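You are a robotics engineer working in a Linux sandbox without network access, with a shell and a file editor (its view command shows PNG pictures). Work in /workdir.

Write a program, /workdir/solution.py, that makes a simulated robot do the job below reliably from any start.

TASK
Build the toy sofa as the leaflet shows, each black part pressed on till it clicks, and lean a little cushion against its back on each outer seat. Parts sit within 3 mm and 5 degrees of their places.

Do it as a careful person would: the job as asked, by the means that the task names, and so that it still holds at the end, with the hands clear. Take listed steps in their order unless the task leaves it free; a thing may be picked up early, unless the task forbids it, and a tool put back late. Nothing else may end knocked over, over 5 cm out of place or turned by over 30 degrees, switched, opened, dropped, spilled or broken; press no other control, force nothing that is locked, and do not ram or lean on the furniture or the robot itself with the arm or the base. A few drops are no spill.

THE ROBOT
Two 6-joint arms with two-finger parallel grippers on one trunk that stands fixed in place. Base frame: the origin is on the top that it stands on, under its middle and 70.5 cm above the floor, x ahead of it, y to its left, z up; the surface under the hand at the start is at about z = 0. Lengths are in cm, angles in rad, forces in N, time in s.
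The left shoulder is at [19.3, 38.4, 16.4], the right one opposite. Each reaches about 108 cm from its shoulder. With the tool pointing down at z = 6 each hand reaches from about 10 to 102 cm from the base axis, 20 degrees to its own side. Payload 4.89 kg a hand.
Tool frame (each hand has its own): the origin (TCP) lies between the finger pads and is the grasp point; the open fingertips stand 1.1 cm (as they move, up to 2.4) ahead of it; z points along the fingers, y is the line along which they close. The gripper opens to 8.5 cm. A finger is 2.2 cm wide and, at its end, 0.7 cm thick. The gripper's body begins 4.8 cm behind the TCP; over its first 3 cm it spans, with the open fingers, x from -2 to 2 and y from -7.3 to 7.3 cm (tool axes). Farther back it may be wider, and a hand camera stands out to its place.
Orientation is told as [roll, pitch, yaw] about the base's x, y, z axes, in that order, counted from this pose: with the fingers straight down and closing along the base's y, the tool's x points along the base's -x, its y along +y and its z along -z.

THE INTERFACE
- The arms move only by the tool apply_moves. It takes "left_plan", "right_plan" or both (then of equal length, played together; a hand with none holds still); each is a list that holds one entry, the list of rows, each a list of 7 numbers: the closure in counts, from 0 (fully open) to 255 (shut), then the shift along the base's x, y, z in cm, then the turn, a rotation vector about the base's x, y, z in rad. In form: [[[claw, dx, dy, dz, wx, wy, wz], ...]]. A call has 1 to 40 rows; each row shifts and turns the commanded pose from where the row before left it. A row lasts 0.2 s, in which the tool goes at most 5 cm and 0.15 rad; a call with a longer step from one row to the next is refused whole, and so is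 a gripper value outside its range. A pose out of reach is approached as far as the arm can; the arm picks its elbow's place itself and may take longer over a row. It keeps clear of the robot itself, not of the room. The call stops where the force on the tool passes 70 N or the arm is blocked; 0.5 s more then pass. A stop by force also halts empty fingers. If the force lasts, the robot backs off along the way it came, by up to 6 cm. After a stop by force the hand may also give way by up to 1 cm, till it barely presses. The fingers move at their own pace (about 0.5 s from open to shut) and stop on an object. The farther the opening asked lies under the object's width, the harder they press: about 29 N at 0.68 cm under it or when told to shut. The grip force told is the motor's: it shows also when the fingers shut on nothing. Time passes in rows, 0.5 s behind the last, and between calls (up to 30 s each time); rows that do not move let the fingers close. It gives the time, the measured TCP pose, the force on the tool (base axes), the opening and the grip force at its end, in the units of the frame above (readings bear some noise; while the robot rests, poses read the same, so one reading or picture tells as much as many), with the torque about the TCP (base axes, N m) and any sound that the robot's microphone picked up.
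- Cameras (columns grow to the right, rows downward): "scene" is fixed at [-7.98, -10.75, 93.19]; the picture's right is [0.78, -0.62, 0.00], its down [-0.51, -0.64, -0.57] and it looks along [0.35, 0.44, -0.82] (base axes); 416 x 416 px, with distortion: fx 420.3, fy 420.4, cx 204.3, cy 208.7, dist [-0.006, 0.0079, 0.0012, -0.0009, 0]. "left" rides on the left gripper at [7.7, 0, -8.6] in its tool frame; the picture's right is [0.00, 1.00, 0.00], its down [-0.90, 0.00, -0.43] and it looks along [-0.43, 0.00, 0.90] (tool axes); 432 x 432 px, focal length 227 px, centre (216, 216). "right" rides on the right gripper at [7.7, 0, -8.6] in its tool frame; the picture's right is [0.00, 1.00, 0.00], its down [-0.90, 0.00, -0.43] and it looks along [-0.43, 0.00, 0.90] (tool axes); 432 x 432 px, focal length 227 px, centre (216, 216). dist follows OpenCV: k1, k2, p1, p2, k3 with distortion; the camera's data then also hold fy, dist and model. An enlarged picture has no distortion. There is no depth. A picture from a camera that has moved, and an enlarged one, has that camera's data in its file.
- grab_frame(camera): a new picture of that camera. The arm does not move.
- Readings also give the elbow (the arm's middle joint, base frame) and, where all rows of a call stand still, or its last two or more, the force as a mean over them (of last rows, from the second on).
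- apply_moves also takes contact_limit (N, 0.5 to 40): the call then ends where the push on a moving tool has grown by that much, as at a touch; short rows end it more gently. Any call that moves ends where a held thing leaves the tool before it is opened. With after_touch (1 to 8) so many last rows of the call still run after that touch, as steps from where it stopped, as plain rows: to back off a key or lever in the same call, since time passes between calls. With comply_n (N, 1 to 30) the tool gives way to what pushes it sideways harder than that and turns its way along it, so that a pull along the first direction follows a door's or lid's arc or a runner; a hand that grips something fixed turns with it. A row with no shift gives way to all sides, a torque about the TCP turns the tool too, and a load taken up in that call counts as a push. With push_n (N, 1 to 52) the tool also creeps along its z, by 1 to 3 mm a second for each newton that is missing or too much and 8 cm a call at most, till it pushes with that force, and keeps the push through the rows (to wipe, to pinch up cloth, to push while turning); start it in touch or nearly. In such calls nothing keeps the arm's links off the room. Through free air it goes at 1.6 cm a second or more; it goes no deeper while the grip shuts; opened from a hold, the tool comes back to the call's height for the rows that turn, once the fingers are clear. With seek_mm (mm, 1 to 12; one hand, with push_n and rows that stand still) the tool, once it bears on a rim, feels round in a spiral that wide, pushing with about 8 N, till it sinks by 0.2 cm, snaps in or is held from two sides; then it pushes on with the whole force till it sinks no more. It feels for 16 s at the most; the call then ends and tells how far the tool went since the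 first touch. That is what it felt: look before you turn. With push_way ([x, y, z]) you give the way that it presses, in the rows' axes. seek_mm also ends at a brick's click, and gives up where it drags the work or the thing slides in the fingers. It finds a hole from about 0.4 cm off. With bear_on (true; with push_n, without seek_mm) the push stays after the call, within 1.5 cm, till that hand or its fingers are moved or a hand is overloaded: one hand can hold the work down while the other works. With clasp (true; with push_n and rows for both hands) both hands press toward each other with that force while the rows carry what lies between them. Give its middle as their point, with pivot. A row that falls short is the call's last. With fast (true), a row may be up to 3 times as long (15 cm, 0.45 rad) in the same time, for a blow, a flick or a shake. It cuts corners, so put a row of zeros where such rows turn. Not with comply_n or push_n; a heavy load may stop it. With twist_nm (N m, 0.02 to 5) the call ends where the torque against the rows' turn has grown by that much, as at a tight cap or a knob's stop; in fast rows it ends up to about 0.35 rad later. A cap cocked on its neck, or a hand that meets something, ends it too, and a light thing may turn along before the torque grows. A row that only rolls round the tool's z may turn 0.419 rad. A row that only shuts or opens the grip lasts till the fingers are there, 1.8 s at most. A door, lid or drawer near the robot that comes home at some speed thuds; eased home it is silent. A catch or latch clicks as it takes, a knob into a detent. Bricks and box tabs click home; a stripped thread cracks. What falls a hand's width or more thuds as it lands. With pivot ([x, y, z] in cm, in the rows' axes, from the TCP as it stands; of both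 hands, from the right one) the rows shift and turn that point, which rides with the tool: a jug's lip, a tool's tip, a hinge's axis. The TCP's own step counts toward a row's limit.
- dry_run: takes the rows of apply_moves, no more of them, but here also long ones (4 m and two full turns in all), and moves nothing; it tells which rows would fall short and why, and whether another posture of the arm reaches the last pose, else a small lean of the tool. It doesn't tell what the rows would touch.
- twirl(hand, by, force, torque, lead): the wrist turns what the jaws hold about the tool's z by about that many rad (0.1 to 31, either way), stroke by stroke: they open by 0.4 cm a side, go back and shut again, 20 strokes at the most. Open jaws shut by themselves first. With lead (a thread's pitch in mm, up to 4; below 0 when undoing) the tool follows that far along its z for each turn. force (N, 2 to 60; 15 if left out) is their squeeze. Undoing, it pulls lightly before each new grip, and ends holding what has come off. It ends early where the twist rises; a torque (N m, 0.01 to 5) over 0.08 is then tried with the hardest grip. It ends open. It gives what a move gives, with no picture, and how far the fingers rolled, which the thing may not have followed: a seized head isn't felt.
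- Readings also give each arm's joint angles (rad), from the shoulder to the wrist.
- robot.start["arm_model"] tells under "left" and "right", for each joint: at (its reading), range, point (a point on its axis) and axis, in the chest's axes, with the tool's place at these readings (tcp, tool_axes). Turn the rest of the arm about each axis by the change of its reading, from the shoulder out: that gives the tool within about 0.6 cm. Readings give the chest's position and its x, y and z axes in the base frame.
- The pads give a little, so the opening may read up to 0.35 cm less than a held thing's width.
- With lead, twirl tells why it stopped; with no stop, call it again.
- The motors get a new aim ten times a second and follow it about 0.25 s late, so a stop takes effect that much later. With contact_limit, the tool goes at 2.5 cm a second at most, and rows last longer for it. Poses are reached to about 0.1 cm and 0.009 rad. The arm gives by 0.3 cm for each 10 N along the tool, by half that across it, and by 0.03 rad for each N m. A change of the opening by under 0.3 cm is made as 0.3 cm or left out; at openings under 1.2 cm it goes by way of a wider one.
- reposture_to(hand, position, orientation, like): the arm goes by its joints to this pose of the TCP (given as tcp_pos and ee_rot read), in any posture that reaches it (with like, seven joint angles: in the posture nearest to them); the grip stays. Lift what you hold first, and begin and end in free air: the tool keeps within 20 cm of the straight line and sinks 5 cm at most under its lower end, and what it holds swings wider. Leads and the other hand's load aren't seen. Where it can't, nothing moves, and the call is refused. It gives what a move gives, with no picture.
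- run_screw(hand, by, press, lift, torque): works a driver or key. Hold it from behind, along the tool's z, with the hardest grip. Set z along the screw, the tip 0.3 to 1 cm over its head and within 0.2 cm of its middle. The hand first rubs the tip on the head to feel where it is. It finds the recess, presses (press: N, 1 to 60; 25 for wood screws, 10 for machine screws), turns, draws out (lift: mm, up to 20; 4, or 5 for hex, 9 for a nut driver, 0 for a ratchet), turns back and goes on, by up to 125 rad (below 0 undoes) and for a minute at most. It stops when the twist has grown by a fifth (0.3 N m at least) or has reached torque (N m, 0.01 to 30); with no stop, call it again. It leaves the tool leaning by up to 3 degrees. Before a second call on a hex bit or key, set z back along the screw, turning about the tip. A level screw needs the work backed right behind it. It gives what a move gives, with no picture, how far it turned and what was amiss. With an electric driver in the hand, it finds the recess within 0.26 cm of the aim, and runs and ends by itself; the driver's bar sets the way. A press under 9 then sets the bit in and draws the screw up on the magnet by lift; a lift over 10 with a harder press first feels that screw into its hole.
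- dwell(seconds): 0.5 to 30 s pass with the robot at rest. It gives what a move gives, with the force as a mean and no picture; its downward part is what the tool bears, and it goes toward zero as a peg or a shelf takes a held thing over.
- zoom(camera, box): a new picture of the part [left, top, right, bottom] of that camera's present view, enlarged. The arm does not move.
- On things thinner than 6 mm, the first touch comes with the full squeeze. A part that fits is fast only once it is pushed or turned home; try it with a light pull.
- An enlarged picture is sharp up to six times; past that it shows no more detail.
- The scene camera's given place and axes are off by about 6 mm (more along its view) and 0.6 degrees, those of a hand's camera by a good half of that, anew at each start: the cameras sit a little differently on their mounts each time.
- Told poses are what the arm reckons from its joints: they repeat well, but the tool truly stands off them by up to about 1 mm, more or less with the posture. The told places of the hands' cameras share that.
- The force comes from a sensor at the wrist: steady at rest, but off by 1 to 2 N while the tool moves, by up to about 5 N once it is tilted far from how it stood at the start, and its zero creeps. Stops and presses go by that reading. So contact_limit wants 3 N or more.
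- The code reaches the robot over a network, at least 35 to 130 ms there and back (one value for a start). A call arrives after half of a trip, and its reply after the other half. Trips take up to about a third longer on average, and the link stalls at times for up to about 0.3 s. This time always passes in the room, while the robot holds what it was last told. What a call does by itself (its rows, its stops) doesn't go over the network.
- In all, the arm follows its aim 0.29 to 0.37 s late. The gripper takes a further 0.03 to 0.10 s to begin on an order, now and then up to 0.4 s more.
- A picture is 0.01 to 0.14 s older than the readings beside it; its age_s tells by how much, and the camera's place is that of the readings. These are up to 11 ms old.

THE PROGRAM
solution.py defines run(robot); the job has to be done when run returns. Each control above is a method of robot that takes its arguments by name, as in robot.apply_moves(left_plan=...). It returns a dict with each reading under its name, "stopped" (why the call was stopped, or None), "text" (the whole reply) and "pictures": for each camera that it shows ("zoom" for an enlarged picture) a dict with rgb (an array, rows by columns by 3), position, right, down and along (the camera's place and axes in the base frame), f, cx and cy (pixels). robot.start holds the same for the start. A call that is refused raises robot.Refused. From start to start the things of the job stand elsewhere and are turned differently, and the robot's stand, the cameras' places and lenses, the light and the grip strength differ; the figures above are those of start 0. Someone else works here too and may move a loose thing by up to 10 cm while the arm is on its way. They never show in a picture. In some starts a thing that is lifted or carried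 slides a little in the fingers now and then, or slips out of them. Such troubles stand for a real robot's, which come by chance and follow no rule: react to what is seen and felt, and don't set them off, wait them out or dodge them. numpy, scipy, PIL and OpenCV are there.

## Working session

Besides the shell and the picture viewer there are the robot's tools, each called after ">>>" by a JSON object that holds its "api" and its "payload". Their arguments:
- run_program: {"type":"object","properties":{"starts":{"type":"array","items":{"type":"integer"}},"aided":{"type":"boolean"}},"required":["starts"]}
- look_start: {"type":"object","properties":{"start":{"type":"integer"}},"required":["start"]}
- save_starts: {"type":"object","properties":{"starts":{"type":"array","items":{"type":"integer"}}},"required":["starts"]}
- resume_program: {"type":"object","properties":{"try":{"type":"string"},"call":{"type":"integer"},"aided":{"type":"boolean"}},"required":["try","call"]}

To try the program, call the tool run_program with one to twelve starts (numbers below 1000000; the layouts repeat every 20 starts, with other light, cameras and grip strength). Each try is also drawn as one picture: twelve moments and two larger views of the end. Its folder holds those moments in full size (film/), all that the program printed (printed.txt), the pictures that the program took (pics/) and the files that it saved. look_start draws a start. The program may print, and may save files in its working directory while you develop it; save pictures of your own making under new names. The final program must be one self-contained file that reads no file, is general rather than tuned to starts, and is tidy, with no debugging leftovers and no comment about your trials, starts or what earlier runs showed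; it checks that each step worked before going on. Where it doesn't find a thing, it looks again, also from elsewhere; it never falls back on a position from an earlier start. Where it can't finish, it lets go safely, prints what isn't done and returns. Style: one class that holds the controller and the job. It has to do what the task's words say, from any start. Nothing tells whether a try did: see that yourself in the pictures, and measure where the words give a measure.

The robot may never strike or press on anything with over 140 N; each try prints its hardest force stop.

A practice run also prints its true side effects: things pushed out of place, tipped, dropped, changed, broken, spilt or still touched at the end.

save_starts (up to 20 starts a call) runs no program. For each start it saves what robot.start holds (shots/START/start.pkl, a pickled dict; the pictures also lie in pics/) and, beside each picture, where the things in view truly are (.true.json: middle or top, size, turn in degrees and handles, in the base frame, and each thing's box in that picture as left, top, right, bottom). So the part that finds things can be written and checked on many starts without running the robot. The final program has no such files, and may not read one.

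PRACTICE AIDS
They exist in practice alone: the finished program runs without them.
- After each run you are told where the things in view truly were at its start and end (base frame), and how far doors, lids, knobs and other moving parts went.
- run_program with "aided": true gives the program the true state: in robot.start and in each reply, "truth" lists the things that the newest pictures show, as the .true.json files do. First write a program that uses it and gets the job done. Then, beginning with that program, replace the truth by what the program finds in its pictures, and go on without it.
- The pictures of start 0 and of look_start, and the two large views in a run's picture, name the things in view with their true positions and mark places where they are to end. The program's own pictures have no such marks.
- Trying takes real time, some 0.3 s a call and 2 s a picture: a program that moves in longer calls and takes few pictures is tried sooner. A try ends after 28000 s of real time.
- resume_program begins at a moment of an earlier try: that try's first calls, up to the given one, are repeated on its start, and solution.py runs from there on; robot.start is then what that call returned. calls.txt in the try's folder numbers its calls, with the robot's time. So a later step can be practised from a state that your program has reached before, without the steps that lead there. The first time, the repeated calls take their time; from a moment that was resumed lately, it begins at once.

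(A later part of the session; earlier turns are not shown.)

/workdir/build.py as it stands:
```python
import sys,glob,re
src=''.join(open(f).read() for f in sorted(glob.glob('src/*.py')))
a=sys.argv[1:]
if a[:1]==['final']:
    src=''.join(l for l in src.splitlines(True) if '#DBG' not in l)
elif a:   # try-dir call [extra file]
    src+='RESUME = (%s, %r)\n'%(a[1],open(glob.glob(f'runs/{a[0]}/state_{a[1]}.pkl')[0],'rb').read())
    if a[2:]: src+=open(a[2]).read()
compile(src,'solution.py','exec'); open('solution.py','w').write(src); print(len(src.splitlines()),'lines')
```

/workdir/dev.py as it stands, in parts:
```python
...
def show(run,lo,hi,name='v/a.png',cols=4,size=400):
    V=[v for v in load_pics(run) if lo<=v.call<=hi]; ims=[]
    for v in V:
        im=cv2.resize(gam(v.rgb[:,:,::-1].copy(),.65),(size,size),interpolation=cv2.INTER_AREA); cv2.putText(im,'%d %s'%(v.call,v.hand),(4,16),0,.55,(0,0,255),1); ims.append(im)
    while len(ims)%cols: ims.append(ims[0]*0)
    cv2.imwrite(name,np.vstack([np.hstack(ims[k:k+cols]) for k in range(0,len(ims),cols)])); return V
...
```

>>> {"api": "resume_program", "payload": {"try": "037_start100", "call": 398}}

```text
start 100: the program ran to its end; ended at 730 s after 82 calls; force stops 0; side effects: none; picture: runs/043_start100/film.png
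truly, at the start (base frame, cm): toy sofa frame middle [30.6, 30.7, 1.8], turned -156.0 degrees; toy cushion middle [47.5, 16.5, 2.8], turned -90.0 degrees; toy cushion middle [47.5, 9.1, 2.8], turned -90.0 degrees; toy sofa seat middle [23.4, 11.4, 1.5], turned -86.0 degrees; toy sofa seat middle [32.1, 14.2, 1.5], turned -89.0 degrees; toy sofa seat middle [40.8, 11.4, 1.5], turned -92.0 degrees; toy sofa arm middle [6.5, 75.3, 1.1], turned -174.0 degrees; toy sofa arm middle [22.6, 44.7, 1.1], turned -131.0 degrees; toy sofa back middle [33.0, 62.5, 4.2], turned -90.0 degrees; toy head roll middle [23.7, 57.6, 1.7], turned 127.0 degrees; yellow stacking ring middle [50.0, -2.5, 6.1], turned -90.0 degrees; teal fish ball middle [47.8, 68.4, 5.2], turned -90.0 degrees; orange stacking ring middle [50.0, -2.5, 4.3], turned -90.0 degrees; pink and blue spiky ball middle [53.5, 76.9, 5.9], turned 13.0 degrees; green stacking ring middle [36.5, -1.5, 0.9], turned -90.0 degrees; red stacking ring middle [50.0, -2.5, 2.5], turned -90.0 degrees
truly, at the end (base frame, cm): toy sofa frame middle [30.5, 30.6, 1.8], turned -157.0 degrees; toy cushion middle [25.7, 26.9, 6.7], turned -157.0 degrees; toy cushion middle [36.4, 31.6, 6.7], turned -157.0 degrees; toy sofa seat middle [30.2, 31.1, 3.4], turned 113.0 degrees; toy sofa seat middle [24.9, 28.9, 3.4], turned -67.0 degrees; toy sofa seat middle [35.6, 33.4, 3.4], turned -156.0 degrees; toy sofa arm middle [20.9, 27.7, 4.7], turned 23.0 degrees; toy sofa arm middle [39.2, 35.5, 4.7], turned -157.0 degrees; toy sofa back middle [31.9, 27.4, 6.1], turned -157.0 degrees; toy head roll middle [31.9, 27.4, 10.2], turned 24.0 degrees
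truly, parts that move: left birch drawer slides from 0 (shut) to 304 (open) mm: 0 at the start, 0 to 0 on the way, 0 at the end
the cushion has turned in the fingers
The sofa is built.
```

```bash
cd /workdir && cut -c1-170 runs/043_start100/log.txt | head -50; python3 - <<'EOF'
exec(open('/workdir/dev.py').read())
show('043_start100',0,999,cols=6,size=260)
EOF
```

```text
[398 607s] start [36.31 31.57 11.1 ] 5.04
[401 609s] check frame 288.2 0.88 [-0.16 -0.21 -0.  ] 0.713
[402 609s] in hand 35.0 0.14 0.36 [0. 0. 0.] 0.353 4.93
[407 613s] in hand 34.0 0.21 0.32 [0. 0. 0.] 0.353 4.93
[407 613s] MISHAP the cushion has turned in the fingers
[413 621s] in hand 35.0 0.23 0.37 [0. 0. 0.] 0.353 4.93
[415 626s] lowered [-0.   -0.03 -0.8 ] [0.2, 0.6, 0.8] stopped in row 14 (right hand): the force on the tool changed by as much as was asked; the commanded pose now lies 
[418 632s] ===== right cushion
[423 636s] stock [37.5  12.67] cu1(36.6,12.5,1.2)0.97
[429 648s] propped 0.985 0.985 0.944 0.944 [36.63 12.54  1.29] 0.581 False
[429 648s] inspected cushion [36.63 12.54  1.27] top [-0.21 -0.98  0.  ] x [-0.98  0.21  0.  ] proof 0.0 score 0.944
[431 660s] plan right cost 9.752 width 4.6 grasp [ 0.   -1.69  0.  ] [ 0.  1. -0.] tilts 0.0 0.0 to [27.   12.67  1.25]
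[432 660s] hover 44.0 1.0 [-0.01  0.04 -0.01] 0.13
[435 666s] gripped 4.59 19.6 [-0.3, 0.2, 1.0] [-0.01  0.    0.01]
[441 672s] in hand 28.0 0.96 0.96 [ 0.01 -0.    0.06] 0.101 4.59
[443 676s] lowered [ 0.01  0.01 -0.04] [-0.6, 0.5, 0.8] stopped in row 11 (right hand): the force on the tool changed by as much as was asked; the commanded pose now lies
[445 680s] ===== right cushion
[448 682s] stock [27.   12.67] cu1(27.0,12.7,1.2)0.99
[448 682s] inspected cushion [27.   12.67  1.25] top [1. 0. 0.] x [ 0. -1.  0.] proof 0.0 score 0.986
[452 697s] plan left cost 7.772 width 4.6 grasp [-0.   -1.69  2.4 ] [ 0.    0.71 -0.71] tilts 0.785 0.535 to [36.28 31.6   6.63]
[453 697s] hover 44.0 1.0 [-0.05 -0.03 -0.01] 0.231
[456 703s] gripped 4.59 19.9 [-0.3, 1.5, 1.5] [-0.06  0.01  0.05]
[460 708s] check frame 309.0 0.81 [ 0.04 -0.02 -0.01] 0.286
[461 708s] in hand 28.0 0.54 0.57 [ 0.01  0.   -0.01] 0.026 4.59
[466 713s] in hand 29.0 1.0 1.0 [-0.01 -0.02  0.01] 0.041 4.59
[467 713s] check frame 167.6 0.73 [-0.07 -0.03 -0.  ] 0.194
[469 718s] lowered [0.05 0.07 0.13] [-1.1, -0.9, 2.9] stopped in row 11 (left hand): the force on the tool changed by as much as was asked; the commanded pose now lies on
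[474 724s] check frame 331.0 0.85 [ 0.06  0.04 -0.01] 0.118
[477 726s] cushion 44.0 0.977 [5.85 1.49 5.05] lean 17.277 0.202 3.067
[477 726s] cushion 44.0 0.705 [-5.81  1.3   5.04] lean 15.282 0.016 2.368
[477 726s] RESULT built
[479 730s] end; cpu 20.523 pics 17
```

View /workdir/v/a.png

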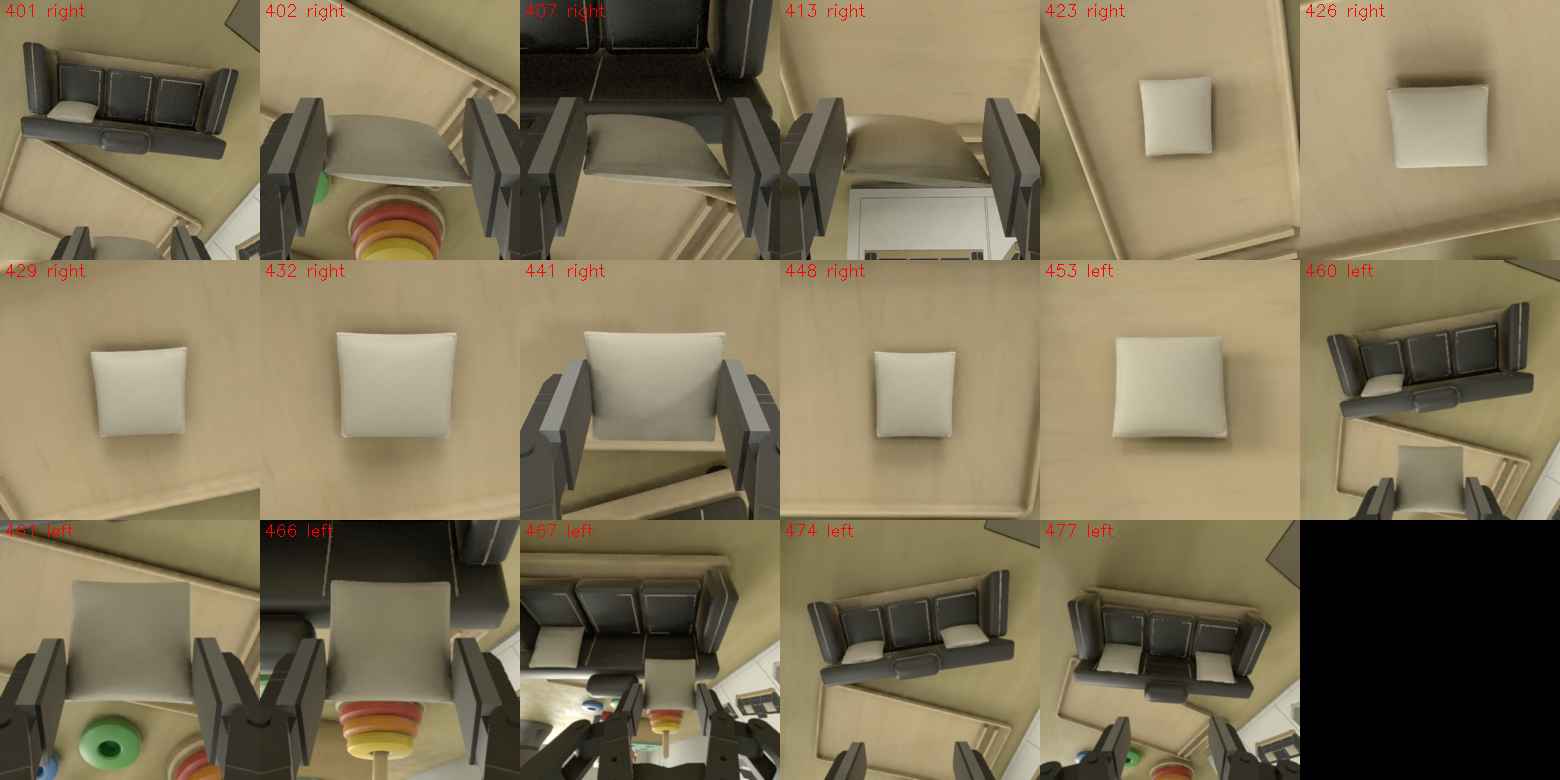

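```bash
cd /workdir && python3 build.py && awk 'length>120 && !/#DBG/' solution.py
```

```text
1894 lines
```

>>> {"api": "run_program", "payload": {"starts": [120,127,112,134,117,140,93,95,96,98,99,101]}}

```text
start 120: the program ran to its end; ended at 710 s after 435 calls; force stops 0; side effects: none; picture: runs/044_start120/film.png
truly, at the start (base frame, cm): toy sofa frame middle [30.6, 30.7, 1.8], turned -156.0 degrees; toy cushion middle [47.5, 16.5, 2.8], turned -90.0 degrees; toy cushion middle [47.5, 9.1, 2.8], turned -90.0 degrees; toy sofa seat middle [23.4, 11.4, 1.5], turned -86.0 degrees; toy sofa seat middle [32.1, 14.2, 1.5], turned -89.0 degrees; toy sofa seat middle [40.8, 11.4, 1.5], turned -92.0 degrees; toy sofa arm middle [6.5, 75.3, 1.1], turned -174.0 degrees; toy sofa arm middle [22.6, 44.7, 1.1], turned -132.0 degrees; toy sofa back middle [33.0, 62.5, 4.2], turned -90.0 degrees; toy head roll middle [23.7, 57.6, 1.7], turned 127.0 degrees; yellow stacking ring middle [50.0, -2.5, 6.1], turned -90.0 degrees; orange stacking ring middle [50.0, -2.5, 4.3], turned -90.0 degrees; red stacking ring middle [50.0, -2.5, 2.5], turned -90.0 degrees; ring stacker middle [50.0, -2.5, 7.2], turned -90.0 degrees; shape sorter lid middle [46.3, -21.5, 8.9], turned to -0.0 degrees (shut 0.0, open 115.0); green stacking ring middle [36.5, -1.5, 0.9], turned -90.0 degrees
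truly, at the end (base frame, cm): toy sofa frame middle [30.6, 30.6, 1.8], turned -157.0 degrees; toy cushion middle [25.7, 27.0, 6.7], turned -156.0 degrees; toy cushion middle [36.5, 31.6, 6.7], turned -156.0 degrees; toy sofa seat middle [30.3, 31.1, 3.4], turned -66.0 degrees; toy sofa seat middle [25.0, 28.8, 3.4], turned -157.0 degrees; toy sofa seat middle [35.6, 33.5, 3.4], turned -156.0 degrees; toy sofa arm middle [21.0, 27.6, 4.7], turned 23.0 degrees; toy sofa arm middle [39.2, 35.6, 4.7], turned -157.0 degrees; toy sofa back middle [32.0, 27.4, 6.1], turned -157.0 degrees; toy head roll middle [32.0, 27.4, 10.2], turned -157.0 degrees
truly, parts that move: shape sorter lid turns from 0 (shut) to 115 (open) degrees: -0 at the start, -0 to -0 on the way, -0 at the end; left birch drawer slides from 0 (shut) to 304 (open) mm: 0 at the start, 0 to 0 on the way, 0 at the end; top grey drawer slides from 0 (shut) to 296 (open) mm: 0 at the start, 0 to 0 on the way, 0 at the end; middle grey drawer slides from 0 (shut) to 296 (open) mm: 0 at the start, 0 to 0 on the way, 0 at the end
Trying the left seat anew: the right hand was stopped: stopped in row 6 (right hand): the held thing left the tool; the commanded pose is now the measured one.
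Trying the left arm anew: the arm is no longer where it was.
The sofa is built.

start 127: the program ran to its end; ended at 641 s after 368 calls; force stops 0; side effects: none; picture: runs/044_start127/film.png
truly, at the start (base frame, cm): toy sofa frame middle [32.1, 42.7, 1.8], turned 2.0 degrees; toy cushion middle [41.3, 24.8, 2.8], turned -85.0 degrees; toy cushion middle [42.0, 17.4, 2.8], turned -85.0 degrees; toy sofa seat middle [17.8, 17.5, 1.5], turned -81.0 degrees; toy sofa seat middle [26.2, 21.1, 1.5], turned -84.0 degrees; toy sofa seat middle [35.1, 19.1, 1.5], turned -87.0 degrees; toy sofa arm middle [19.6, 80.6, 2.8], turned -79.0 degrees; toy sofa back middle [28.7, 72.6, 4.2], turned -87.0 degrees; toy head roll middle [22.2, 71.7, 1.7], turned 45.0 degrees; pink and blue spiky ball middle [48.6, 81.9, 5.9], turned 13.0 degrees; yellow stacking ring middle [45.0, 2.5, 6.1], turned -90.0 degrees; teal fish ball middle [42.8, 73.4, 5.2], turned -90.0 degrees; orange stacking ring middle [45.0, 2.5, 4.3], turned -90.0 degrees; red stacking ring middle [45.0, 2.5, 2.5], turned -90.0 degrees; shape sorter lid middle [41.3, -16.5, 8.9], turned to -0.0 degrees (shut 0.0, open 115.0); ring stacker middle [45.0, 2.5, 7.2], turned -90.0 degrees
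truly, at the end (base frame, cm): toy sofa frame middle [32.1, 42.6, 1.8], turned 2.0 degrees; toy cushion middle [26.3, 43.9, 6.7], turned 1.0 degrees; toy cushion middle [37.8, 44.2, 6.7], turned 2.0 degrees; toy sofa seat middle [32.1, 42.0, 3.4], turned -89.0 degrees; toy sofa seat middle [26.3, 41.9, 3.4], turned -89.0 degrees; toy sofa seat middle [37.9, 42.2, 3.4], turned 2.0 degrees; toy sofa arm middle [42.1, 41.8, 4.7], turned -179.0 degrees; toy sofa arm middle [22.2, 41.3, 4.7], turned 2.0 degrees; toy sofa back middle [32.0, 46.1, 6.1], turned -179.0 degrees; toy head roll middle [32.0, 46.1, 10.2], turned 1.0 degrees
truly, parts that move: shape sorter lid turns from 0 (shut) to 115 (open) degrees: -0 at the start, -0 to -0 on the way, -0 at the end; middle grey drawer slides from 0 (shut) to 296 (open) mm: 0 at the start, 0 to 0 on the way, 0 at the end
The sofa is built.

start 112: the program ran to its end; ended at 596 s after 363 calls; force stops 0; side effects: none; picture: runs/044_start112/film.png
truly, at the start (base frame, cm): toy sofa frame middle [35.7, 26.4, 1.8], turned -9.0 degrees; toy cushion middle [47.0, 7.2, 2.8], turned -90.0 degrees; toy cushion middle [47.0, -0.2, 2.8], turned -90.0 degrees; toy sofa seat middle [22.9, 2.1, 1.5], turned -86.0 degrees; toy sofa seat middle [31.6, 4.9, 1.5], turned -89.0 degrees; toy sofa seat middle [40.3, 2.1, 1.5], turned -92.0 degrees; toy sofa arm middle [23.2, 68.8, 1.1], turned -93.0 degrees; toy sofa arm middle [18.9, 33.4, 1.1], turned -94.0 degrees; toy sofa back middle [33.0, 51.9, 4.2], turned -87.0 degrees; toy head roll middle [25.2, 55.0, 1.7], turned 95.0 degrees; yellow stacking ring middle [50.0, -12.5, 6.1], turned -90.0 degrees; orange stacking ring middle [50.0, -12.5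, 4.3], turned -90.0 degrees; red stacking ring middle [50.0, -12.5, 2.5], turned -90.0 degrees; ring stacker middle [50.0, -12.5, 7.2], turned -90.0 degrees; toy sofa leaflet middle [65.3, 16.2, 13.3], turned -92.0 degrees; tray of sofa seats middle [34.5, 3.5, 0.8], turned -90.0 degrees
truly, at the end (base frame, cm): toy sofa frame middle [35.8, 26.2, 1.8], turned -10.0 degrees; toy cushion middle [41.8, 26.7, 6.7], turned -9.0 degrees; toy cushion middle [30.4, 28.5, 6.7], turned -9.0 degrees; toy sofa seat middle [35.7, 25.6, 3.4], turned -99.0 degrees; toy sofa seat middle [30.0, 26.6, 3.4], turned -99.0 degrees; toy sofa seat middle [41.5, 24.7, 3.4], turned -9.0 degrees; toy sofa arm middle [45.5, 23.5, 4.7], turned 171.0 degrees; toy sofa arm middle [25.8, 26.8, 4.7], turned -9.0 degrees; toy sofa back middle [36.4, 29.7, 6.1], turned 171.0 degrees; toy head roll middle [36.4, 29.7, 10.2], turned -10.0 degrees
truly, parts that move: shape sorter lid turns from 0 (shut) to 115 (open) degrees: -0 at the start, -0 to -0 on the way, -0 at the end; left birch drawer slides from 0 (shut) to 304 (open) mm: 0 at the start, 0 to 0 on the way, 0 at the end; top grey drawer slides from 0 (shut) to 296 (open) mm: 0 at the start, 0 to 0 on the way, 0 at the end; middle grey drawer slides from 0 (shut) to 296 (open) mm: 0 at the start, 0 to 0 on the way, 0 at the end
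The sofa is built.

start 134: the program ran to its end; ended at 639 s after 384 calls; force stops 0; side effects: none; picture: runs/044_start134/film.png
truly, at the start (base frame, cm): toy sofa frame middle [34.2, 42.4, 1.8], turned 0.0 degrees; toy cushion middle [48.7, 27.4, 2.8], turned -91.0 degrees; toy cushion middle [48.6, 20.0, 2.8], turned -91.0 degrees; toy sofa seat middle [24.5, 22.7, 1.5], turned -87.0 degrees; toy sofa seat middle [33.3, 25.3, 1.5], turned -90.0 degrees; toy sofa seat middle [41.9, 22.4, 1.5], turned -93.0 degrees; toy sofa arm middle [16.4, 78.5, 2.3], turned 0.0 degrees; toy sofa arm middle [18.9, 53.4, 1.1], turned -156.0 degrees; toy sofa back middle [33.4, 74.5, 4.2], turned 92.0 degrees; toy head roll middle [27.2, 72.7, 1.7], turned 137.0 degrees; yellow stacking ring middle [50.0, 7.5, 6.1], turned -90.0 degrees; shape sorter lid middle [46.3, -11.5, 8.9], turned to -0.0 degrees (shut 0.0, open 115.0); orange stacking ring middle [50.0, 7.5, 4.3], turned -90.0 degrees; green stacking ring middle [36.5, 8.5, 0.9], turned -90.0 degrees; red stacking ring middle [50.0, 7.5, 2.5], turned -90.0 degrees; ring stacker middle [50.0, 7.5, 7.2], turned -90.0 degrees
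truly, at the end (base frame, cm): toy sofa frame middle [34.3, 42.3, 1.8], turned 0.0 degrees; toy cushion middle [28.5, 43.7, 6.7], turned 0.0 degrees; toy cushion middle [40.0, 43.7, 6.7], turned 0.0 degrees; toy sofa seat middle [28.4, 41.8, 3.4], turned 179.0 degrees; toy sofa seat middle [40.0, 41.7, 3.4], turned 0.0 degrees; toy sofa seat middle [34.2, 41.7, 3.4], turned -90.0 degrees; toy sofa arm middle [24.3, 41.3, 4.7], turned 0.0 degrees; toy sofa arm middle [44.2, 41.2, 4.7], turned 0.0 degrees; toy sofa back middle [34.3, 45.8, 6.1], turned 0.0 degrees; toy head roll middle [34.3, 45.8, 10.2], turned 180.0 degrees
truly, parts that move: shape sorter lid turns from 0 (shut) to 115 (open) degrees: -0 at the start, -0 to -0 on the way, -0 at the end; left birch drawer slides from 0 (shut) to 304 (open) mm: 0 at the start, 0 to 0 on the way, 0 at the end; top grey drawer slides from 0 (shut) to 296 (open) mm: 0 at the start, 0 to 0 on the way, 0 at the end; middle grey drawer slides from 0 (shut) to 296 (open) mm: 0 at the start, 0 to 0 on the way, 0 at the end
Trying the middle seat anew: the fingers touched something before they were round the seat.
The sofa is built.

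start 117: the program ran to its end; ended at 583 s after 350 calls; force stops 0; side effects: none; picture: runs/044_start117/film.png
truly, at the start (base frame, cm): toy sofa frame middle [24.8, 39.9, 1.8], turned -73.0 degrees; toy cushion middle [42.5, 21.5, 2.8], turned -90.0 degrees; toy cushion middle [42.5, 14.1, 2.8], turned -90.0 degrees; toy sofa seat middle [18.4, 16.4, 1.5], turned -86.0 degrees; toy sofa seat middle [27.1, 19.2, 1.5], turned -89.0 degrees; toy sofa seat middle [35.8, 16.4, 1.5], turned -92.0 degrees; toy sofa arm middle [11.9, 79.4, 2.3], turned -165.0 degrees; toy sofa arm middle [21.3, 76.8, 1.6], turned -124.0 degrees; toy sofa back middle [28.3, 70.7, 4.2], turned -87.0 degrees; toy head roll middle [23.0, 69.2, 1.7], turned -13.0 degrees; pink and blue spiky ball middle [48.5, 81.9, 5.9], turned 13.0 degrees; yellow stacking ring middle [45.0, 2.5, 6.1], turned -90.0 degrees; teal fish ball middle [42.8, 73.4, 5.2], turned -90.0 degrees; orange stacking ring middle [45.0, 2.5, 4.3], turned -90.0 degrees; red stacking ring middle [45.0, 2.5, 2.5], turned -90.0 degrees; ring stacker middle [45.0, 2.5, 7.2], turned -90.0 degrees
truly, at the end (base frame, cm): toy sofa frame middle [24.7, 39.9, 1.8], turned -73.0 degrees; toy cushion middle [27.7, 34.8, 6.7], turned -73.0 degrees; toy cushion middle [24.4, 45.8, 6.7], turned -73.0 degrees; toy sofa seat middle [24.1, 39.7, 3.4], turned -163.0 degrees; toy sofa seat middle [25.8, 34.2, 3.4], turned -164.0 degrees; toy sofa seat middle [22.4, 45.3, 3.4], turned -163.0 degrees; toy sofa arm middle [20.8, 49.1, 4.7], turned 107.0 degrees; toy sofa arm middle [26.5, 30.0, 4.7], turned -73.0 degrees; toy sofa back middle [28.0, 40.9, 6.1], turned 107.0 degrees; toy head roll middle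 [28.0, 40.9, 10.2], turned -73.0 degrees
truly, parts that move: shape sorter lid turns from 0 (shut) to 115 (open) degrees: -0 at the start, -0 to -0 on the way, -0 at the end; left birch drawer slides from 0 (shut) to 304 (open) mm: 0 at the start, 0 to 0 on the way, 0 at the end; top grey drawer slides from 0 (shut) to 296 (open) mm: 0 at the start, 0 to 0 on the way, 0 at the end; middle grey drawer slides from 0 (shut) to 296 (open) mm: 0 at the start, 0 to 0 on the way, 0 at the end
The sofa is built.

start 140: the program ran to its end; ended at 746 s after 456 calls; force stops 0; side effects: none; picture: runs/044_start140/film.png
truly, at the start (base frame, cm): toy sofa frame middle [30.6, 30.7, 1.8], turned -156.0 degrees; toy cushion middle [47.5, 16.5, 2.8], turned -90.0 degrees; toy cushion middle [47.5, 9.1, 2.8], turned -90.0 degrees; toy sofa seat middle [23.4, 11.4, 1.5], turned -86.0 degrees; toy sofa seat middle [32.1, 14.2, 1.5], turned -89.0 degrees; toy sofa seat middle [40.8, 11.4, 1.5], turned -92.0 degrees; toy sofa arm middle [6.5, 75.3, 1.1], turned -174.0 degrees; toy sofa arm middle [22.6, 44.7, 1.1], turned -132.0 degrees; toy sofa back middle [33.0, 62.5, 4.2], turned -90.0 degrees; toy head roll middle [23.7, 57.6, 1.7], turned 127.0 degrees; yellow stacking ring middle [50.0, -2.5, 6.1], turned -90.0 degrees; orange stacking ring middle [50.0, -2.5, 4.3], turned -90.0 degrees; red stacking ring middle [50.0, -2.5, 2.5], turned -90.0 degrees; tray of sofa arms middle [28.0, 62.5, 0.7], turned -90.0 degrees; ring stacker middle [50.0, -2.5, 7.2], turned -90.0 degrees; teal fish ball middle [47.8, 68.4, 5.2], turned -90.0 degrees
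truly, at the end (base frame, cm): toy sofa frame middle [30.6, 30.7, 1.8], turned -157.0 degrees; toy cushion middle [25.8, 27.1, 6.7], turned -157.0 degrees; toy cushion middle [36.4, 31.6, 6.7], turned -157.0 degrees; toy sofa seat middle [30.4, 31.2, 3.4], turned -67.0 degrees; toy sofa seat middle [35.7, 33.5, 3.4], turned -66.0 degrees; toy sofa seat middle [25.0, 29.0, 3.4], turned 114.0 degrees; toy sofa arm middle [21.0, 27.8, 4.7], turned 24.0 degrees; toy sofa arm middle [39.3, 35.6, 4.7], turned -157.0 degrees; toy sofa back middle [32.0, 27.5, 6.1], turned -157.0 degrees; toy head roll middle [32.0, 27.5, 10.2], turned -157.0 degrees
truly, parts that move: shape sorter lid turns from 0 (shut) to 115 (open) degrees: -0 at the start, -0 to -0 on the way, -0 at the end
Trying the left seat anew: the seat is no longer where it was.
Trying the left seat anew: the right hand was stopped: stopped in row 6 (right hand): the held thing left the tool; the commanded pose is now the measured one.
The sofa is built.

start 93: the program ran to its end; ended at 637 s after 377 calls; force stops 0; side effects: none; picture: runs/044_start93/film.png
truly, at the start (base frame, cm): toy sofa frame middle [34.9, 5.7, 1.8], turned 8.0 degrees; toy cushion middle [46.9, -8.5, 2.8], turned -82.0 degrees; toy cushion middle [48.0, -15.8, 2.8], turned -82.0 degrees; toy sofa seat middle [23.8, -17.1, 1.5], turned -78.0 degrees; toy sofa seat middle [32.0, -13.0, 1.5], turned -81.0 degrees; toy sofa seat middle [41.0, -14.5, 1.5], turned -84.0 degrees; toy sofa arm middle [29.5, 39.4, 1.6], turned -56.0 degrees; toy sofa arm middle [23.8, 25.5, 1.6], turned -16.0 degrees; toy sofa back middle [34.8, 32.6, 4.2], turned -94.0 degrees; toy head roll middle [28.0, 31.9,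 1.7], turned 6.0 degrees; red plush dog middle [71.7, 50.6, 10.3]; toy sofa leaflet middle [65.7, -2.5, 13.3], turned -87.0 degrees; pink and blue spiky ball middle [53.6, 46.9, 5.9], turned 13.0 degrees; green and orange spiky ball middle [57.9, 36.9, 5.9], turned 11.0 degrees; grey plush raccoon middle [72.0, 32.6, 9.0]; teal fish ball middle [47.8, 38.4, 5.2], turned -90.0 degrees
truly, at the end (base frame, cm): toy sofa frame middle [34.8, 5.8, 1.8], turned 8.0 degrees; toy cushion middle [40.3, 8.1, 6.7], turned 9.0 degrees; toy cushion middle [28.9, 6.4, 6.7], turned 8.0 degrees; toy sofa seat middle [34.9, 5.2, 3.4], turned 98.0 degrees; toy sofa seat middle [40.6, 6.0, 3.4], turned 8.0 degrees; toy sofa seat middle [29.1, 4.4, 3.4], turned 8.0 degrees; toy sofa arm middle [44.8, 6.2, 4.7], turned -172.0 degrees; toy sofa arm middle [25.1, 3.3, 4.7], turned 9.0 degrees; toy sofa back middle [34.3, 9.3, 6.1], turned 8.0 degrees; toy head roll middle [34.3, 9.3, 10.2], turned 8.0 degrees
truly, parts that move: left birch drawer slides from 0 (shut) to 304 (open) mm: 0 at the start, 0 to 0 on the way, 0 at the end; top grey drawer slides from 0 (shut) to 296 (open) mm: 0 at the start, 0 to 0 on the way, 0 at the end
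Trying the left arm anew: the fingers did not close on the arm as planned.
The sofa is built.

start 95: the program ran to its end; ended at 592 s after 347 calls; force stops 0; side effects: none; picture: runs/044_start95/film.png
truly, at the start (base frame, cm): toy sofa frame middle [27.4, -3.9, 1.8], turned -168.0 degrees; toy cushion middle [41.4, -18.0, 2.8], turned -89.0 degrees; toy cushion middle [41.5, -25.4, 2.8], turned -89.0 degrees; toy sofa seat middle [17.4, -23.5, 1.5], turned -85.0 degrees; toy sofa seat middle [26.0, -20.6, 1.5], turned -88.0 degrees; toy sofa seat middle [35.0, -25.0, 1.5], turned 30.0 degrees; toy sofa arm middle [22.1, 38.4, 2.8], turned 85.0 degrees; toy sofa arm middle [21.9, 17.4, 1.6], turned 147.0 degrees; toy sofa back middle [28.6, 25.8, 4.2], turned -97.0 degrees; toy head roll middle [23.1, 23.7, 1.7], turned 10.0 degrees; toy sofa leaflet middle [59.2, -9.2, 13.3], turned -89.0 degrees; grey plush raccoon middle [66.9, 27.6, 9.0]; green and orange spiky ball middle [52.9, 31.9, 5.9], turned 11.0 degrees; red plush dog middle [66.7, 45.6, 10.3]; pink and blue spiky ball middle [48.5, 41.9, 5.9], turned 13.0 degrees; teal fish ball middle [42.8, 33.4, 5.2], turned -90.0 degrees
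truly, at the end (base frame, cm): toy sofa frame middle [26.7, -4.2, 1.8], turned -169.0 degrees; toy cushion middle [21.3, -6.7, 6.7], turned -169.0 degrees; toy cushion middle [32.7, -4.6, 6.7], turned -169.0 degrees; toy sofa seat middle [26.6, -3.6, 3.4], turned -79.0 degrees; toy sofa seat middle [32.3, -2.6, 3.4], turned -79.0 degrees; toy sofa seat middle [20.9, -4.7, 3.4], turned 11.0 degrees; toy sofa arm middle [36.3, -1.3, 4.7], turned 11.0 degrees; toy sofa arm middle [16.8, -5.0, 4.7], turned 10.0 degrees; toy sofa back middle [27.4, -7.7, 6.1], turned -169.0 degrees; toy head roll middle [27.4, -7.7, 10.2], turned -169.0 degrees
The sofa is built.

start 96: the program ran to its end; ended at 594 s after 342 calls; force stops 0; side effects: none; picture: runs/044_start96/film.png
truly, at the start (base frame, cm): toy sofa frame middle [29.0, 1.4, 1.8], turned 167.0 degrees; toy cushion middle [47.5, -13.5, 2.8], turned -90.0 degrees; toy cushion middle [47.5, -20.9, 2.8], turned -90.0 degrees; toy sofa seat middle [24.2, -21.3, 1.5], turned 176.0 degrees; toy sofa seat middle [32.1, -15.8, 1.5], turned -89.0 degrees; toy sofa seat middle [40.8, -18.6, 1.5], turned -92.0 degrees; toy sofa arm middle [21.9, 13.8, 1.1], turned 166.0 degrees; toy sofa arm middle [23.9, 42.6, 1.6], turned -14.0 degrees; toy sofa back middle [33.9, 33.1, 4.2], turned -93.0 degrees; toy head roll middle [24.9, 33.6, 1.7], turned -79.0 degrees; yellow stacking ring middle [50.0, -32.5, 6.1], turned -90.0 degrees; orange stacking ring middle [50.0, -32.5, 4.3], turned -90.0 degrees; red stacking ring middle [50.0, -32.5, 2.5], turned -90.0 degrees; ring stacker middle [50.0, -32.5, 7.2], turned -90.0 degrees; toy sofa leaflet middle [64.6, -2.3, 13.3], turned -94.0 degrees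; green and orange spiky ball middle [57.9, 36.9, 5.9], turned 11.0 degrees
truly, at the end (base frame, cm): toy sofa frame middle [29.6, 1.8, 1.8], turned 167.0 degrees; toy cushion middle [23.7, 1.7, 6.7], turned 167.0 degrees; toy cushion middle [34.8, -0.8, 6.7], turned 167.0 degrees; toy sofa seat middle [29.7, 2.4, 3.4], turned -103.0 degrees; toy sofa seat middle [35.3, 1.1, 3.4], turned -103.0 degrees; toy sofa seat middle [24.0, 3.7, 3.4], turned -13.0 degrees; toy sofa arm middle [20.1, 5.1, 4.7], turned -12.0 degrees; toy sofa arm middle [39.5, 0.7, 4.7], turned 167.0 degrees; toy sofa back middle [28.8, -1.6, 6.1], turned -13.0 degrees; toy head roll middle [28.8, -1.6, 10.2], turned -13.0 degrees
truly, parts that move: left birch drawer slides from 0 (shut) to 304 (open) mm: 0 at the start, 0 to 0 on the way, 0 at the end; top grey drawer slides from 0 (shut) to 296 (open) mm: 0 at the start, 0 to 0 on the way, 0 at the end
The sofa is built.

start 98: the program ran to its end; ended at 586 s after 347 calls; force stops 0; side effects: none; picture: runs/044_start98/film.png
truly, at the start (base frame, cm): toy sofa frame middle [36.4, 5.5, 1.8], turned 175.0 degrees; toy cushion middle [48.0, -13.0, 2.8], turned -99.0 degrees; toy cushion middle [46.8, -20.3, 2.8], turned -99.0 degrees; toy sofa seat middle [23.5, -16.1, 1.5], turned 83.0 degrees; toy sofa seat middle [32.4, -12.8, 1.5], turned -98.0 degrees; toy sofa seat middle [40.5, -17.0, 1.5], turned -101.0 degrees; toy sofa arm middle [22.8, 29.5, 1.6], turned 171.0 degrees; toy sofa back middle [34.8, 30.7, 4.2], turned 91.0 degrees; toy head roll middle [28.0, 32.9, 1.7], turned 78.0 degrees; green and orange spiky ball middle [57.9, 36.9, 5.9], turned 11.0 degrees; teal fish ball middle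 [47.8, 38.4, 5.2], turned -90.0 degrees; grey plush raccoon middle [71.9, 32.6, 9.0]; pink and blue spiky ball middle [53.5, 46.9, 5.9], turned 13.0 degrees; toy sofa leaflet middle [64.7, -2.9, 13.3], turned -87.0 degrees; yellow stacking ring middle [50.0, -32.5, 6.1], turned -90.0 degrees; clear scalloped dish middle [53.1, 40.8, 1.5], turned -90.0 degrees
truly, at the end (base frame, cm): toy sofa frame middle [36.2, 5.5, 1.8], turned 174.0 degrees; toy cushion middle [30.3, 4.7, 6.7], turned 174.0 degrees; toy cushion middle [41.8, 3.5, 6.7], turned 174.0 degrees; toy sofa seat middle [36.3, 6.1, 3.4], turned 174.0 degrees; toy sofa seat middle [42.0, 5.5, 3.4], turned -96.0 degrees; toy sofa seat middle [30.5, 6.7, 3.4], turned -6.0 degrees; toy sofa arm middle [26.4, 7.6, 4.7], turned 173.0 degrees; toy sofa arm middle [46.2, 5.5, 4.7], turned 174.0 degrees; toy sofa back middle [35.8, 2.0, 6.1], turned 174.0 degrees; toy head roll middle [35.8, 2.0, 10.2], turned 174.0 degrees
The sofa is built.

start 99: the program ran to its end; ended at 730 s after 436 calls; force stops 0; side effects: none; picture: runs/044_start99/film.png
truly, at the start (base frame, cm): toy sofa frame middle [32.7, -1.7, 1.8], turned 20.0 degrees; toy cushion middle [41.9, -18.6, 2.8], turned -90.0 degrees; toy cushion middle [42.0, -26.0, 2.8], turned -90.0 degrees; toy sofa seat middle [17.9, -23.7, 1.5], turned -86.0 degrees; toy sofa seat middle [26.4, -18.8, 1.5], turned -162.0 degrees; toy sofa seat middle [35.3, -23.7, 1.5], turned -92.0 degrees; toy sofa arm middle [23.6, 35.6, 1.6], turned -31.0 degrees; toy sofa back middle [30.4, 27.3, 4.2], turned -92.0 degrees; toy head roll middle [23.4, 23.8, 1.7], turned -34.0 degrees; grey plush raccoon middle [66.9, 27.6, 9.0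]; green and orange spiky ball middle [52.9, 31.9, 5.9], turned 11.0 degrees; toy sofa leaflet middle [61.7, -7.8, 13.3], turned -89.0 degrees; teal fish ball middle [42.8, 33.4, 5.2], turned -90.0 degrees; pink and blue spiky ball middle [48.5, 41.9, 5.9], turned 13.0 degrees; red plush dog middle [66.7, 45.6, 10.3]; clear scalloped dish middle [48.1, 35.8, 1.5], turned -90.0 degrees
truly, at the end (base frame, cm): toy sofa frame middle [32.7, -1.9, 1.8], turned 20.0 degrees; toy cushion middle [37.5, 1.5, 6.7], turned 21.0 degrees; toy cushion middle [26.7, -2.6, 6.7], turned 21.0 degrees; toy sofa seat middle [32.9, -2.4, 3.4], turned -70.0 degrees; toy sofa seat middle [27.5, -4.4, 3.4], turned -160.0 degrees; toy sofa seat middle [38.3, -0.4, 3.4], turned -160.0 degrees; toy sofa arm middle [42.4, 0.6, 4.7], turned -160.0 degrees; toy sofa arm middle [23.7, -6.4, 4.7], turned 20.0 degrees; toy sofa back middle [31.5, 1.4, 6.1], turned -159.0 degrees; toy head roll middle [31.5, 1.4, 10.2], turned 20.0 degrees
Trying the left seat anew: the left hand was stopped on its way: stopped in row 5 (left hand): the held thing left the tool; the commanded pose is now the measured one.
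Trying the middle seat anew: the left hand was stopped on its way: stopped in row 5 (left hand): the held thing left the tool; the commanded pose is now the measured one.
The sofa is built.

start 101: the program ran to its end; ended at 549 s after 336 calls; force stops 0; side effects: none; picture: runs/044_start101/film.png
truly, at the start (base frame, cm): toy sofa frame middle [24.3, -1.2, 1.8], turned -135.0 degrees; toy cushion middle [42.5, -18.5, 2.8], turned -90.0 degrees; toy cushion middle [42.5, -25.9, 2.8], turned -90.0 degrees; toy sofa seat middle [18.4, -23.6, 1.5], turned -86.0 degrees; toy sofa seat middle [27.1, -20.8, 1.5], turned -89.0 degrees; toy sofa seat middle [35.8, -23.6, 1.5], turned -92.0 degrees; toy sofa arm middle [23.0, 34.8, 1.6], turned 85.0 degrees; toy sofa arm middle [20.8, 20.3, 2.8], turned -99.0 degrees; toy sofa back middle [29.3, 28.9, 4.2], turned -89.0 degrees; toy head roll middle [20.4, 26.0, 1.7], turned 43.0 degrees; grey plush raccoon middle [66.9, 27.6, 9.0]; red plush dog middle [66.7, 45.6, 10.3]; green and orange spiky ball middle [52.9, 31.9, 5.9], turned 11.0 degrees; toy sofa leaflet middle [59.0, -8.7, 13.3], turned -91.0 degrees; pink and blue spiky ball middle [48.5, 41.9, 5.9], turned 13.0 degrees; clear scalloped dish middle [48.1, 35.8, 1.5], turned -90.0 degrees
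truly, at the end (base frame, cm): toy sofa frame middle [24.1, -1.1, 1.8], turned -136.0 degrees; toy cushion middle [20.9, -6.2, 6.7], turned -136.0 degrees; toy cushion middle [29.2, 1.8, 6.7], turned -136.0 degrees; toy sofa seat middle [23.7, -0.7, 3.4], turned 134.0 degrees; toy sofa seat middle [19.5, -4.7, 3.4], turned 135.0 degrees; toy sofa seat middle [27.9, 3.3, 3.4], turned -136.0 degrees; toy sofa arm middle [16.2, -7.3, 4.7], turned 45.0 degrees; toy sofa arm middle [30.5, 6.6, 4.7], turned -136.0 degrees; toy sofa back middle [26.6, -3.6, 6.1], turned -136.0 degrees; toy head roll middle [26.6, -3.6, 10.2], turned -135.0 degrees
truly, parts that move: left birch drawer slides from 0 (shut) to 304 (open) mm: 0 at the start, 0 to 0 on the way, 0 at the end; top grey drawer slides from 0 (shut) to 296 (open) mm: 0 at the start, 0 to 0 on the way, 0 at the end
The sofa is built.
```

```bash
cd /workdir && cat chk.py; head -2 end033.txt | cut -c1-400; for s in 134 93; do echo == $s; grep -B7 -A5 MISHAP runs/044_start$s/log.txt | cut -c1-190; done
```

```text
# end poses of run 033 (as told after the run) in the frame's axes
import numpy as np,re,sys
T=open(sys.argv[1]).read()
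for blk in T.strip().split('\n'):
    n,rest=blk.split(':',1)
    it=[(m[0].strip(),np.array(eval(m[1])),float(m[2])) for m in re.findall(r'([a-z ]+) (\[[^\]]+\]) (-?[\d.]+)',rest)]
    _,f,a=it[0]; c,s=np.cos(np.radians(a)),np.sin(np.radians(a)); worst=wa=0; cush=[]
    for name,p,t in it[1:]:
        d=p-f; x,y=c*d[0]+s*d[1],-s*d[0]+c*d[1]
        want={'seat':[(-5.8,-.6,3.4),(0,-.6,3.4),(5.8,-.6,3.4)],'arm':[(-9.95,-1.1,4.7),(9.95,-1.1,4.7)],'back':[(0,3.5,6.1)],'roll':[(0,3.5,10.2)]}.get(name)
        da=abs((t-a+45)%90-45)
        if want: worst=max(worst,min(np.linalg.norm(np.array([x,y,p[2]])-w) for w in want)); wa=max(wa,da)
        else: cush.append((round(x,2),round(y,2),p[2],da))
    print(n,'black: worst %.1f mm, %.0f deg;'%(10*worst,wa),'cushions',[tuple(map(float,c)) for c in cush])
72: frame [35.6,26.3,1.8] -9; cushion [41.6,26.8,6.7] -9; cushion [30.2,28.6,6.7] -9; seat [35.5,25.7,3.4] -99; seat [41.3,24.8,3.4] -99; seat [29.8,26.6,3.4] -9; arm [45.3,23.7,4.7] 171; arm [25.6,26.8,4.7] -9; back [36.2,29.8,6.1] 171; roll [36.2,29.8,10.2] -9
73: frame [35.0,5.9,1.8] 8; cushion [40.5,8.2,6.7] 8; cushion [29.1,6.5,6.7] 9; seat [35.1,5.3,3.4] 98; seat [40.8,6.2,3.4] 8; seat [29.4,4.5,3.4] 8; arm [45.0,6.3,4.7] -172; arm [25.3,3.3,4.7] 8; back [34.5,9.4,6.1] 8; roll [34.5,9.4,10.2] 8
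== 134
[102 205s]   > stopped in row 4 (right hand): it sank and bears again, or is held from two sides; the commanded pose is now t snap 
[102 205s] seek [ 0.05  0.01 -0.07] ['the right tool went since the first touch: [0.01, -0.03, -0.09]']
[104 208s] ===== middle seat
[109 213s] stock [41.69 22.13] he2(27.3,72.7,1.7)0.96 ba2(33.3,74.5,3.8)0.79 se2(41.9,22.4,1.5)0.90 cu2(48.5,27.1,2.8)0.88 ar0(19.0,53.5,1.6)0.84 cu2(48.4,19.8,2.8)0.84 ar2(16.4,78.4,2.8)0.8
[109 213s] inspected seat [41.9  22.44  1.49] top [-0.  0.  1.] x [-1.    0.05 -0.  ] proof 0.728 score 0.896
[113 224s] plan left cost 2.682 width 5.6 grasp [-0.    0.    1.26] [ 0.  0. -1.] tilts 0.0 0.0 to [34.16 41.78  3.4 ]
[114 224s] hover 90.0 0.967 [-0.09 -0.08 -0.02] 0.33
[116 228s] MISHAP the fingers touched something before they were round the seat 
[117 231s] ===== middle seat
[120 233s] stock [41.9  22.44] se2(43.1,25.1,1.5)0.99 he2(27.3,72.7,1.7)0.96 ba2(33.3,74.5,3.8)0.79 cu2(48.5,27.1,2.8)0.88 ar0(19.0,53.5,1.6)0.84 cu2(48.4,19.8,2.8)0.84 ar2(16.4,78.4,2.8)0.8
[123 235s] stock [43.06 25.05] se2(43.1,25.1,1.5)1.00 he2(27.3,72.7,1.7)0.96 ba2(33.3,74.5,3.8)0.79 cu2(48.5,19.9,2.8)0.93 cu2(48.6,27.3,2.8)0.91 ar0(19.0,53.5,1.6)0.84 ar2(16.4,78.4,2.8)0.8
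[129 248s] propped 0.943 0.959 0.925 0.936 [43.11 25.06  1.42] 0.25 False
[129 248s] inspected seat [43.11 25.06  1.47] top [ 0. -0.  1.] x [-1.    0.07  0.  ] proof 2.31 score 0.962
== 93
[130 253s] pushed [-0.01  0.03 -0.01] [-6.0, 4.3, 17.2]
[132 257s] ===== left arm
[135 261s] stock [29.39 39.4 ] ar0(29.5,39.5,1.6)0.99 ba2(34.6,32.5,3.8)0.84 cu2(46.9,-8.5,2.8)0.96 he2(27.9,31.9,1.7)0.94 cu2(48.0,-15.9,2.8)0.92 ar0(23.8,25.8,1.6)0.82
[138 264s] inspected arm [29.45 39.5   1.59] top [ 0.76 -0.64  0.  ] x [-0.  0.  1.] proof 1.0 score 0.989
[140 274s] plan left cost 7.064 width 6.6 grasp [ 0.93  0.   -0.5 ] [-1.  0. -0.] tilts 0.0 0.0 to [ 27.18 -15.47   1.6 ]
[141 274s] hover 67.0 0.731 [ 0.16 -0.06 -0.02] 0.287
[144 279s] gripped 5.6 0.1 [-1.9, -0.1, 4.1] [ 0.05 -0.01  2.2 ]
[144 279s] MISHAP the fingers did not close on the arm as planned 
[145 282s] ===== left arm
[148 290s] stock [29.45 39.5 ] ar0(29.5,39.5,1.6)0.98 ba2(34.6,32.5,3.8)0.84 cu2(46.9,-8.5,2.8)0.96 he2(27.9,31.9,1.7)0.94 cu2(48.0,-15.9,2.8)0.92 ar0(23.8,25.8,1.6)0.82
[154 302s] propped 0.995 0.98 0.961 0.965 [29.51 39.47  1.45] 1.625 False
[154 302s] inspected arm [29.53 39.46  1.56] top [ 0.76 -0.65  0.  ] x [-0.  0.  1.] proof 1.239 score 0.961
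[158 320s] plan right cost 7.346 width 4.6 grasp [1.7  0.98 0.  ] [-0.87 -0.5   0.  ] tilts 0.524 0.524 to [ 27.18 -15.47   1.6 ]
```

```bash
cd /workdir && grep -h "no route\|no look\|!!\|dry \|seek" runs/044_*/log.txt | sed 's/^\[[^]]*\]//' | cut -c1-60 | awk '{print $1,$2,$3}' | sed 's/\[.*//' | sort | uniq -c; grep -h "cushion 4\|cushion 3" runs/044_*/log.txt | awk '{print $5}' | sort -n | head -5; grep -h "lowered" runs/044_*/log.txt | sed 's/.*lowered \[//; s/\].*//' | awk '{print $3}' | sort -n | sed -n '1,3p;$p'; for f in runs/044_*/log.txt; do awk '/=====/{s=$NF} /in hand/&&s=="cushion"{printf "%s/%s ",$6,$7}' $f; echo; done
```

```text
     49 dry left 
     55 dry right 
     11 no route left
     13 no route right
     51 seek 
0.977
0.977
0.977
0.977
0.977
-0.18
-0.17
-0.17
1.29
0.83/0.87 0.97/1.0 0.83/0.77 0.97/0.97 
0.97/0.97 0.97/0.97 0.97/0.97 0.97/0.97 
0.97/1.0 0.97/1.0 0.05/0.05 0.79/0.79 
1.0/0.65 0.97/1.0 0.73/0.69 0.97/0.93 
1.0/1.0 0.97/0.97 0.94/1.0 0.94/1.0 
1.0/1.0 0.93/0.97 0.83/1.0 0.97/1.0 
0.97/0.7 0.97/0.97 0.86/0.87 0.97/1.0 
1.0/1.0 0.97/1.0 0.97/0.97 0.97/0.97 
0.77/0.9 0.93/0.97 0.67/0.9 0.93/0.97 
0.9/0.78 0.44/0.78 0.52/0.48 0.9/0.9 
0.97/0.69 1.0/0.74 0.93/1.0 0.93/0.97 
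0.5/0.75 0.72/0.72 0.48/0.74 0.9/0.94 
```

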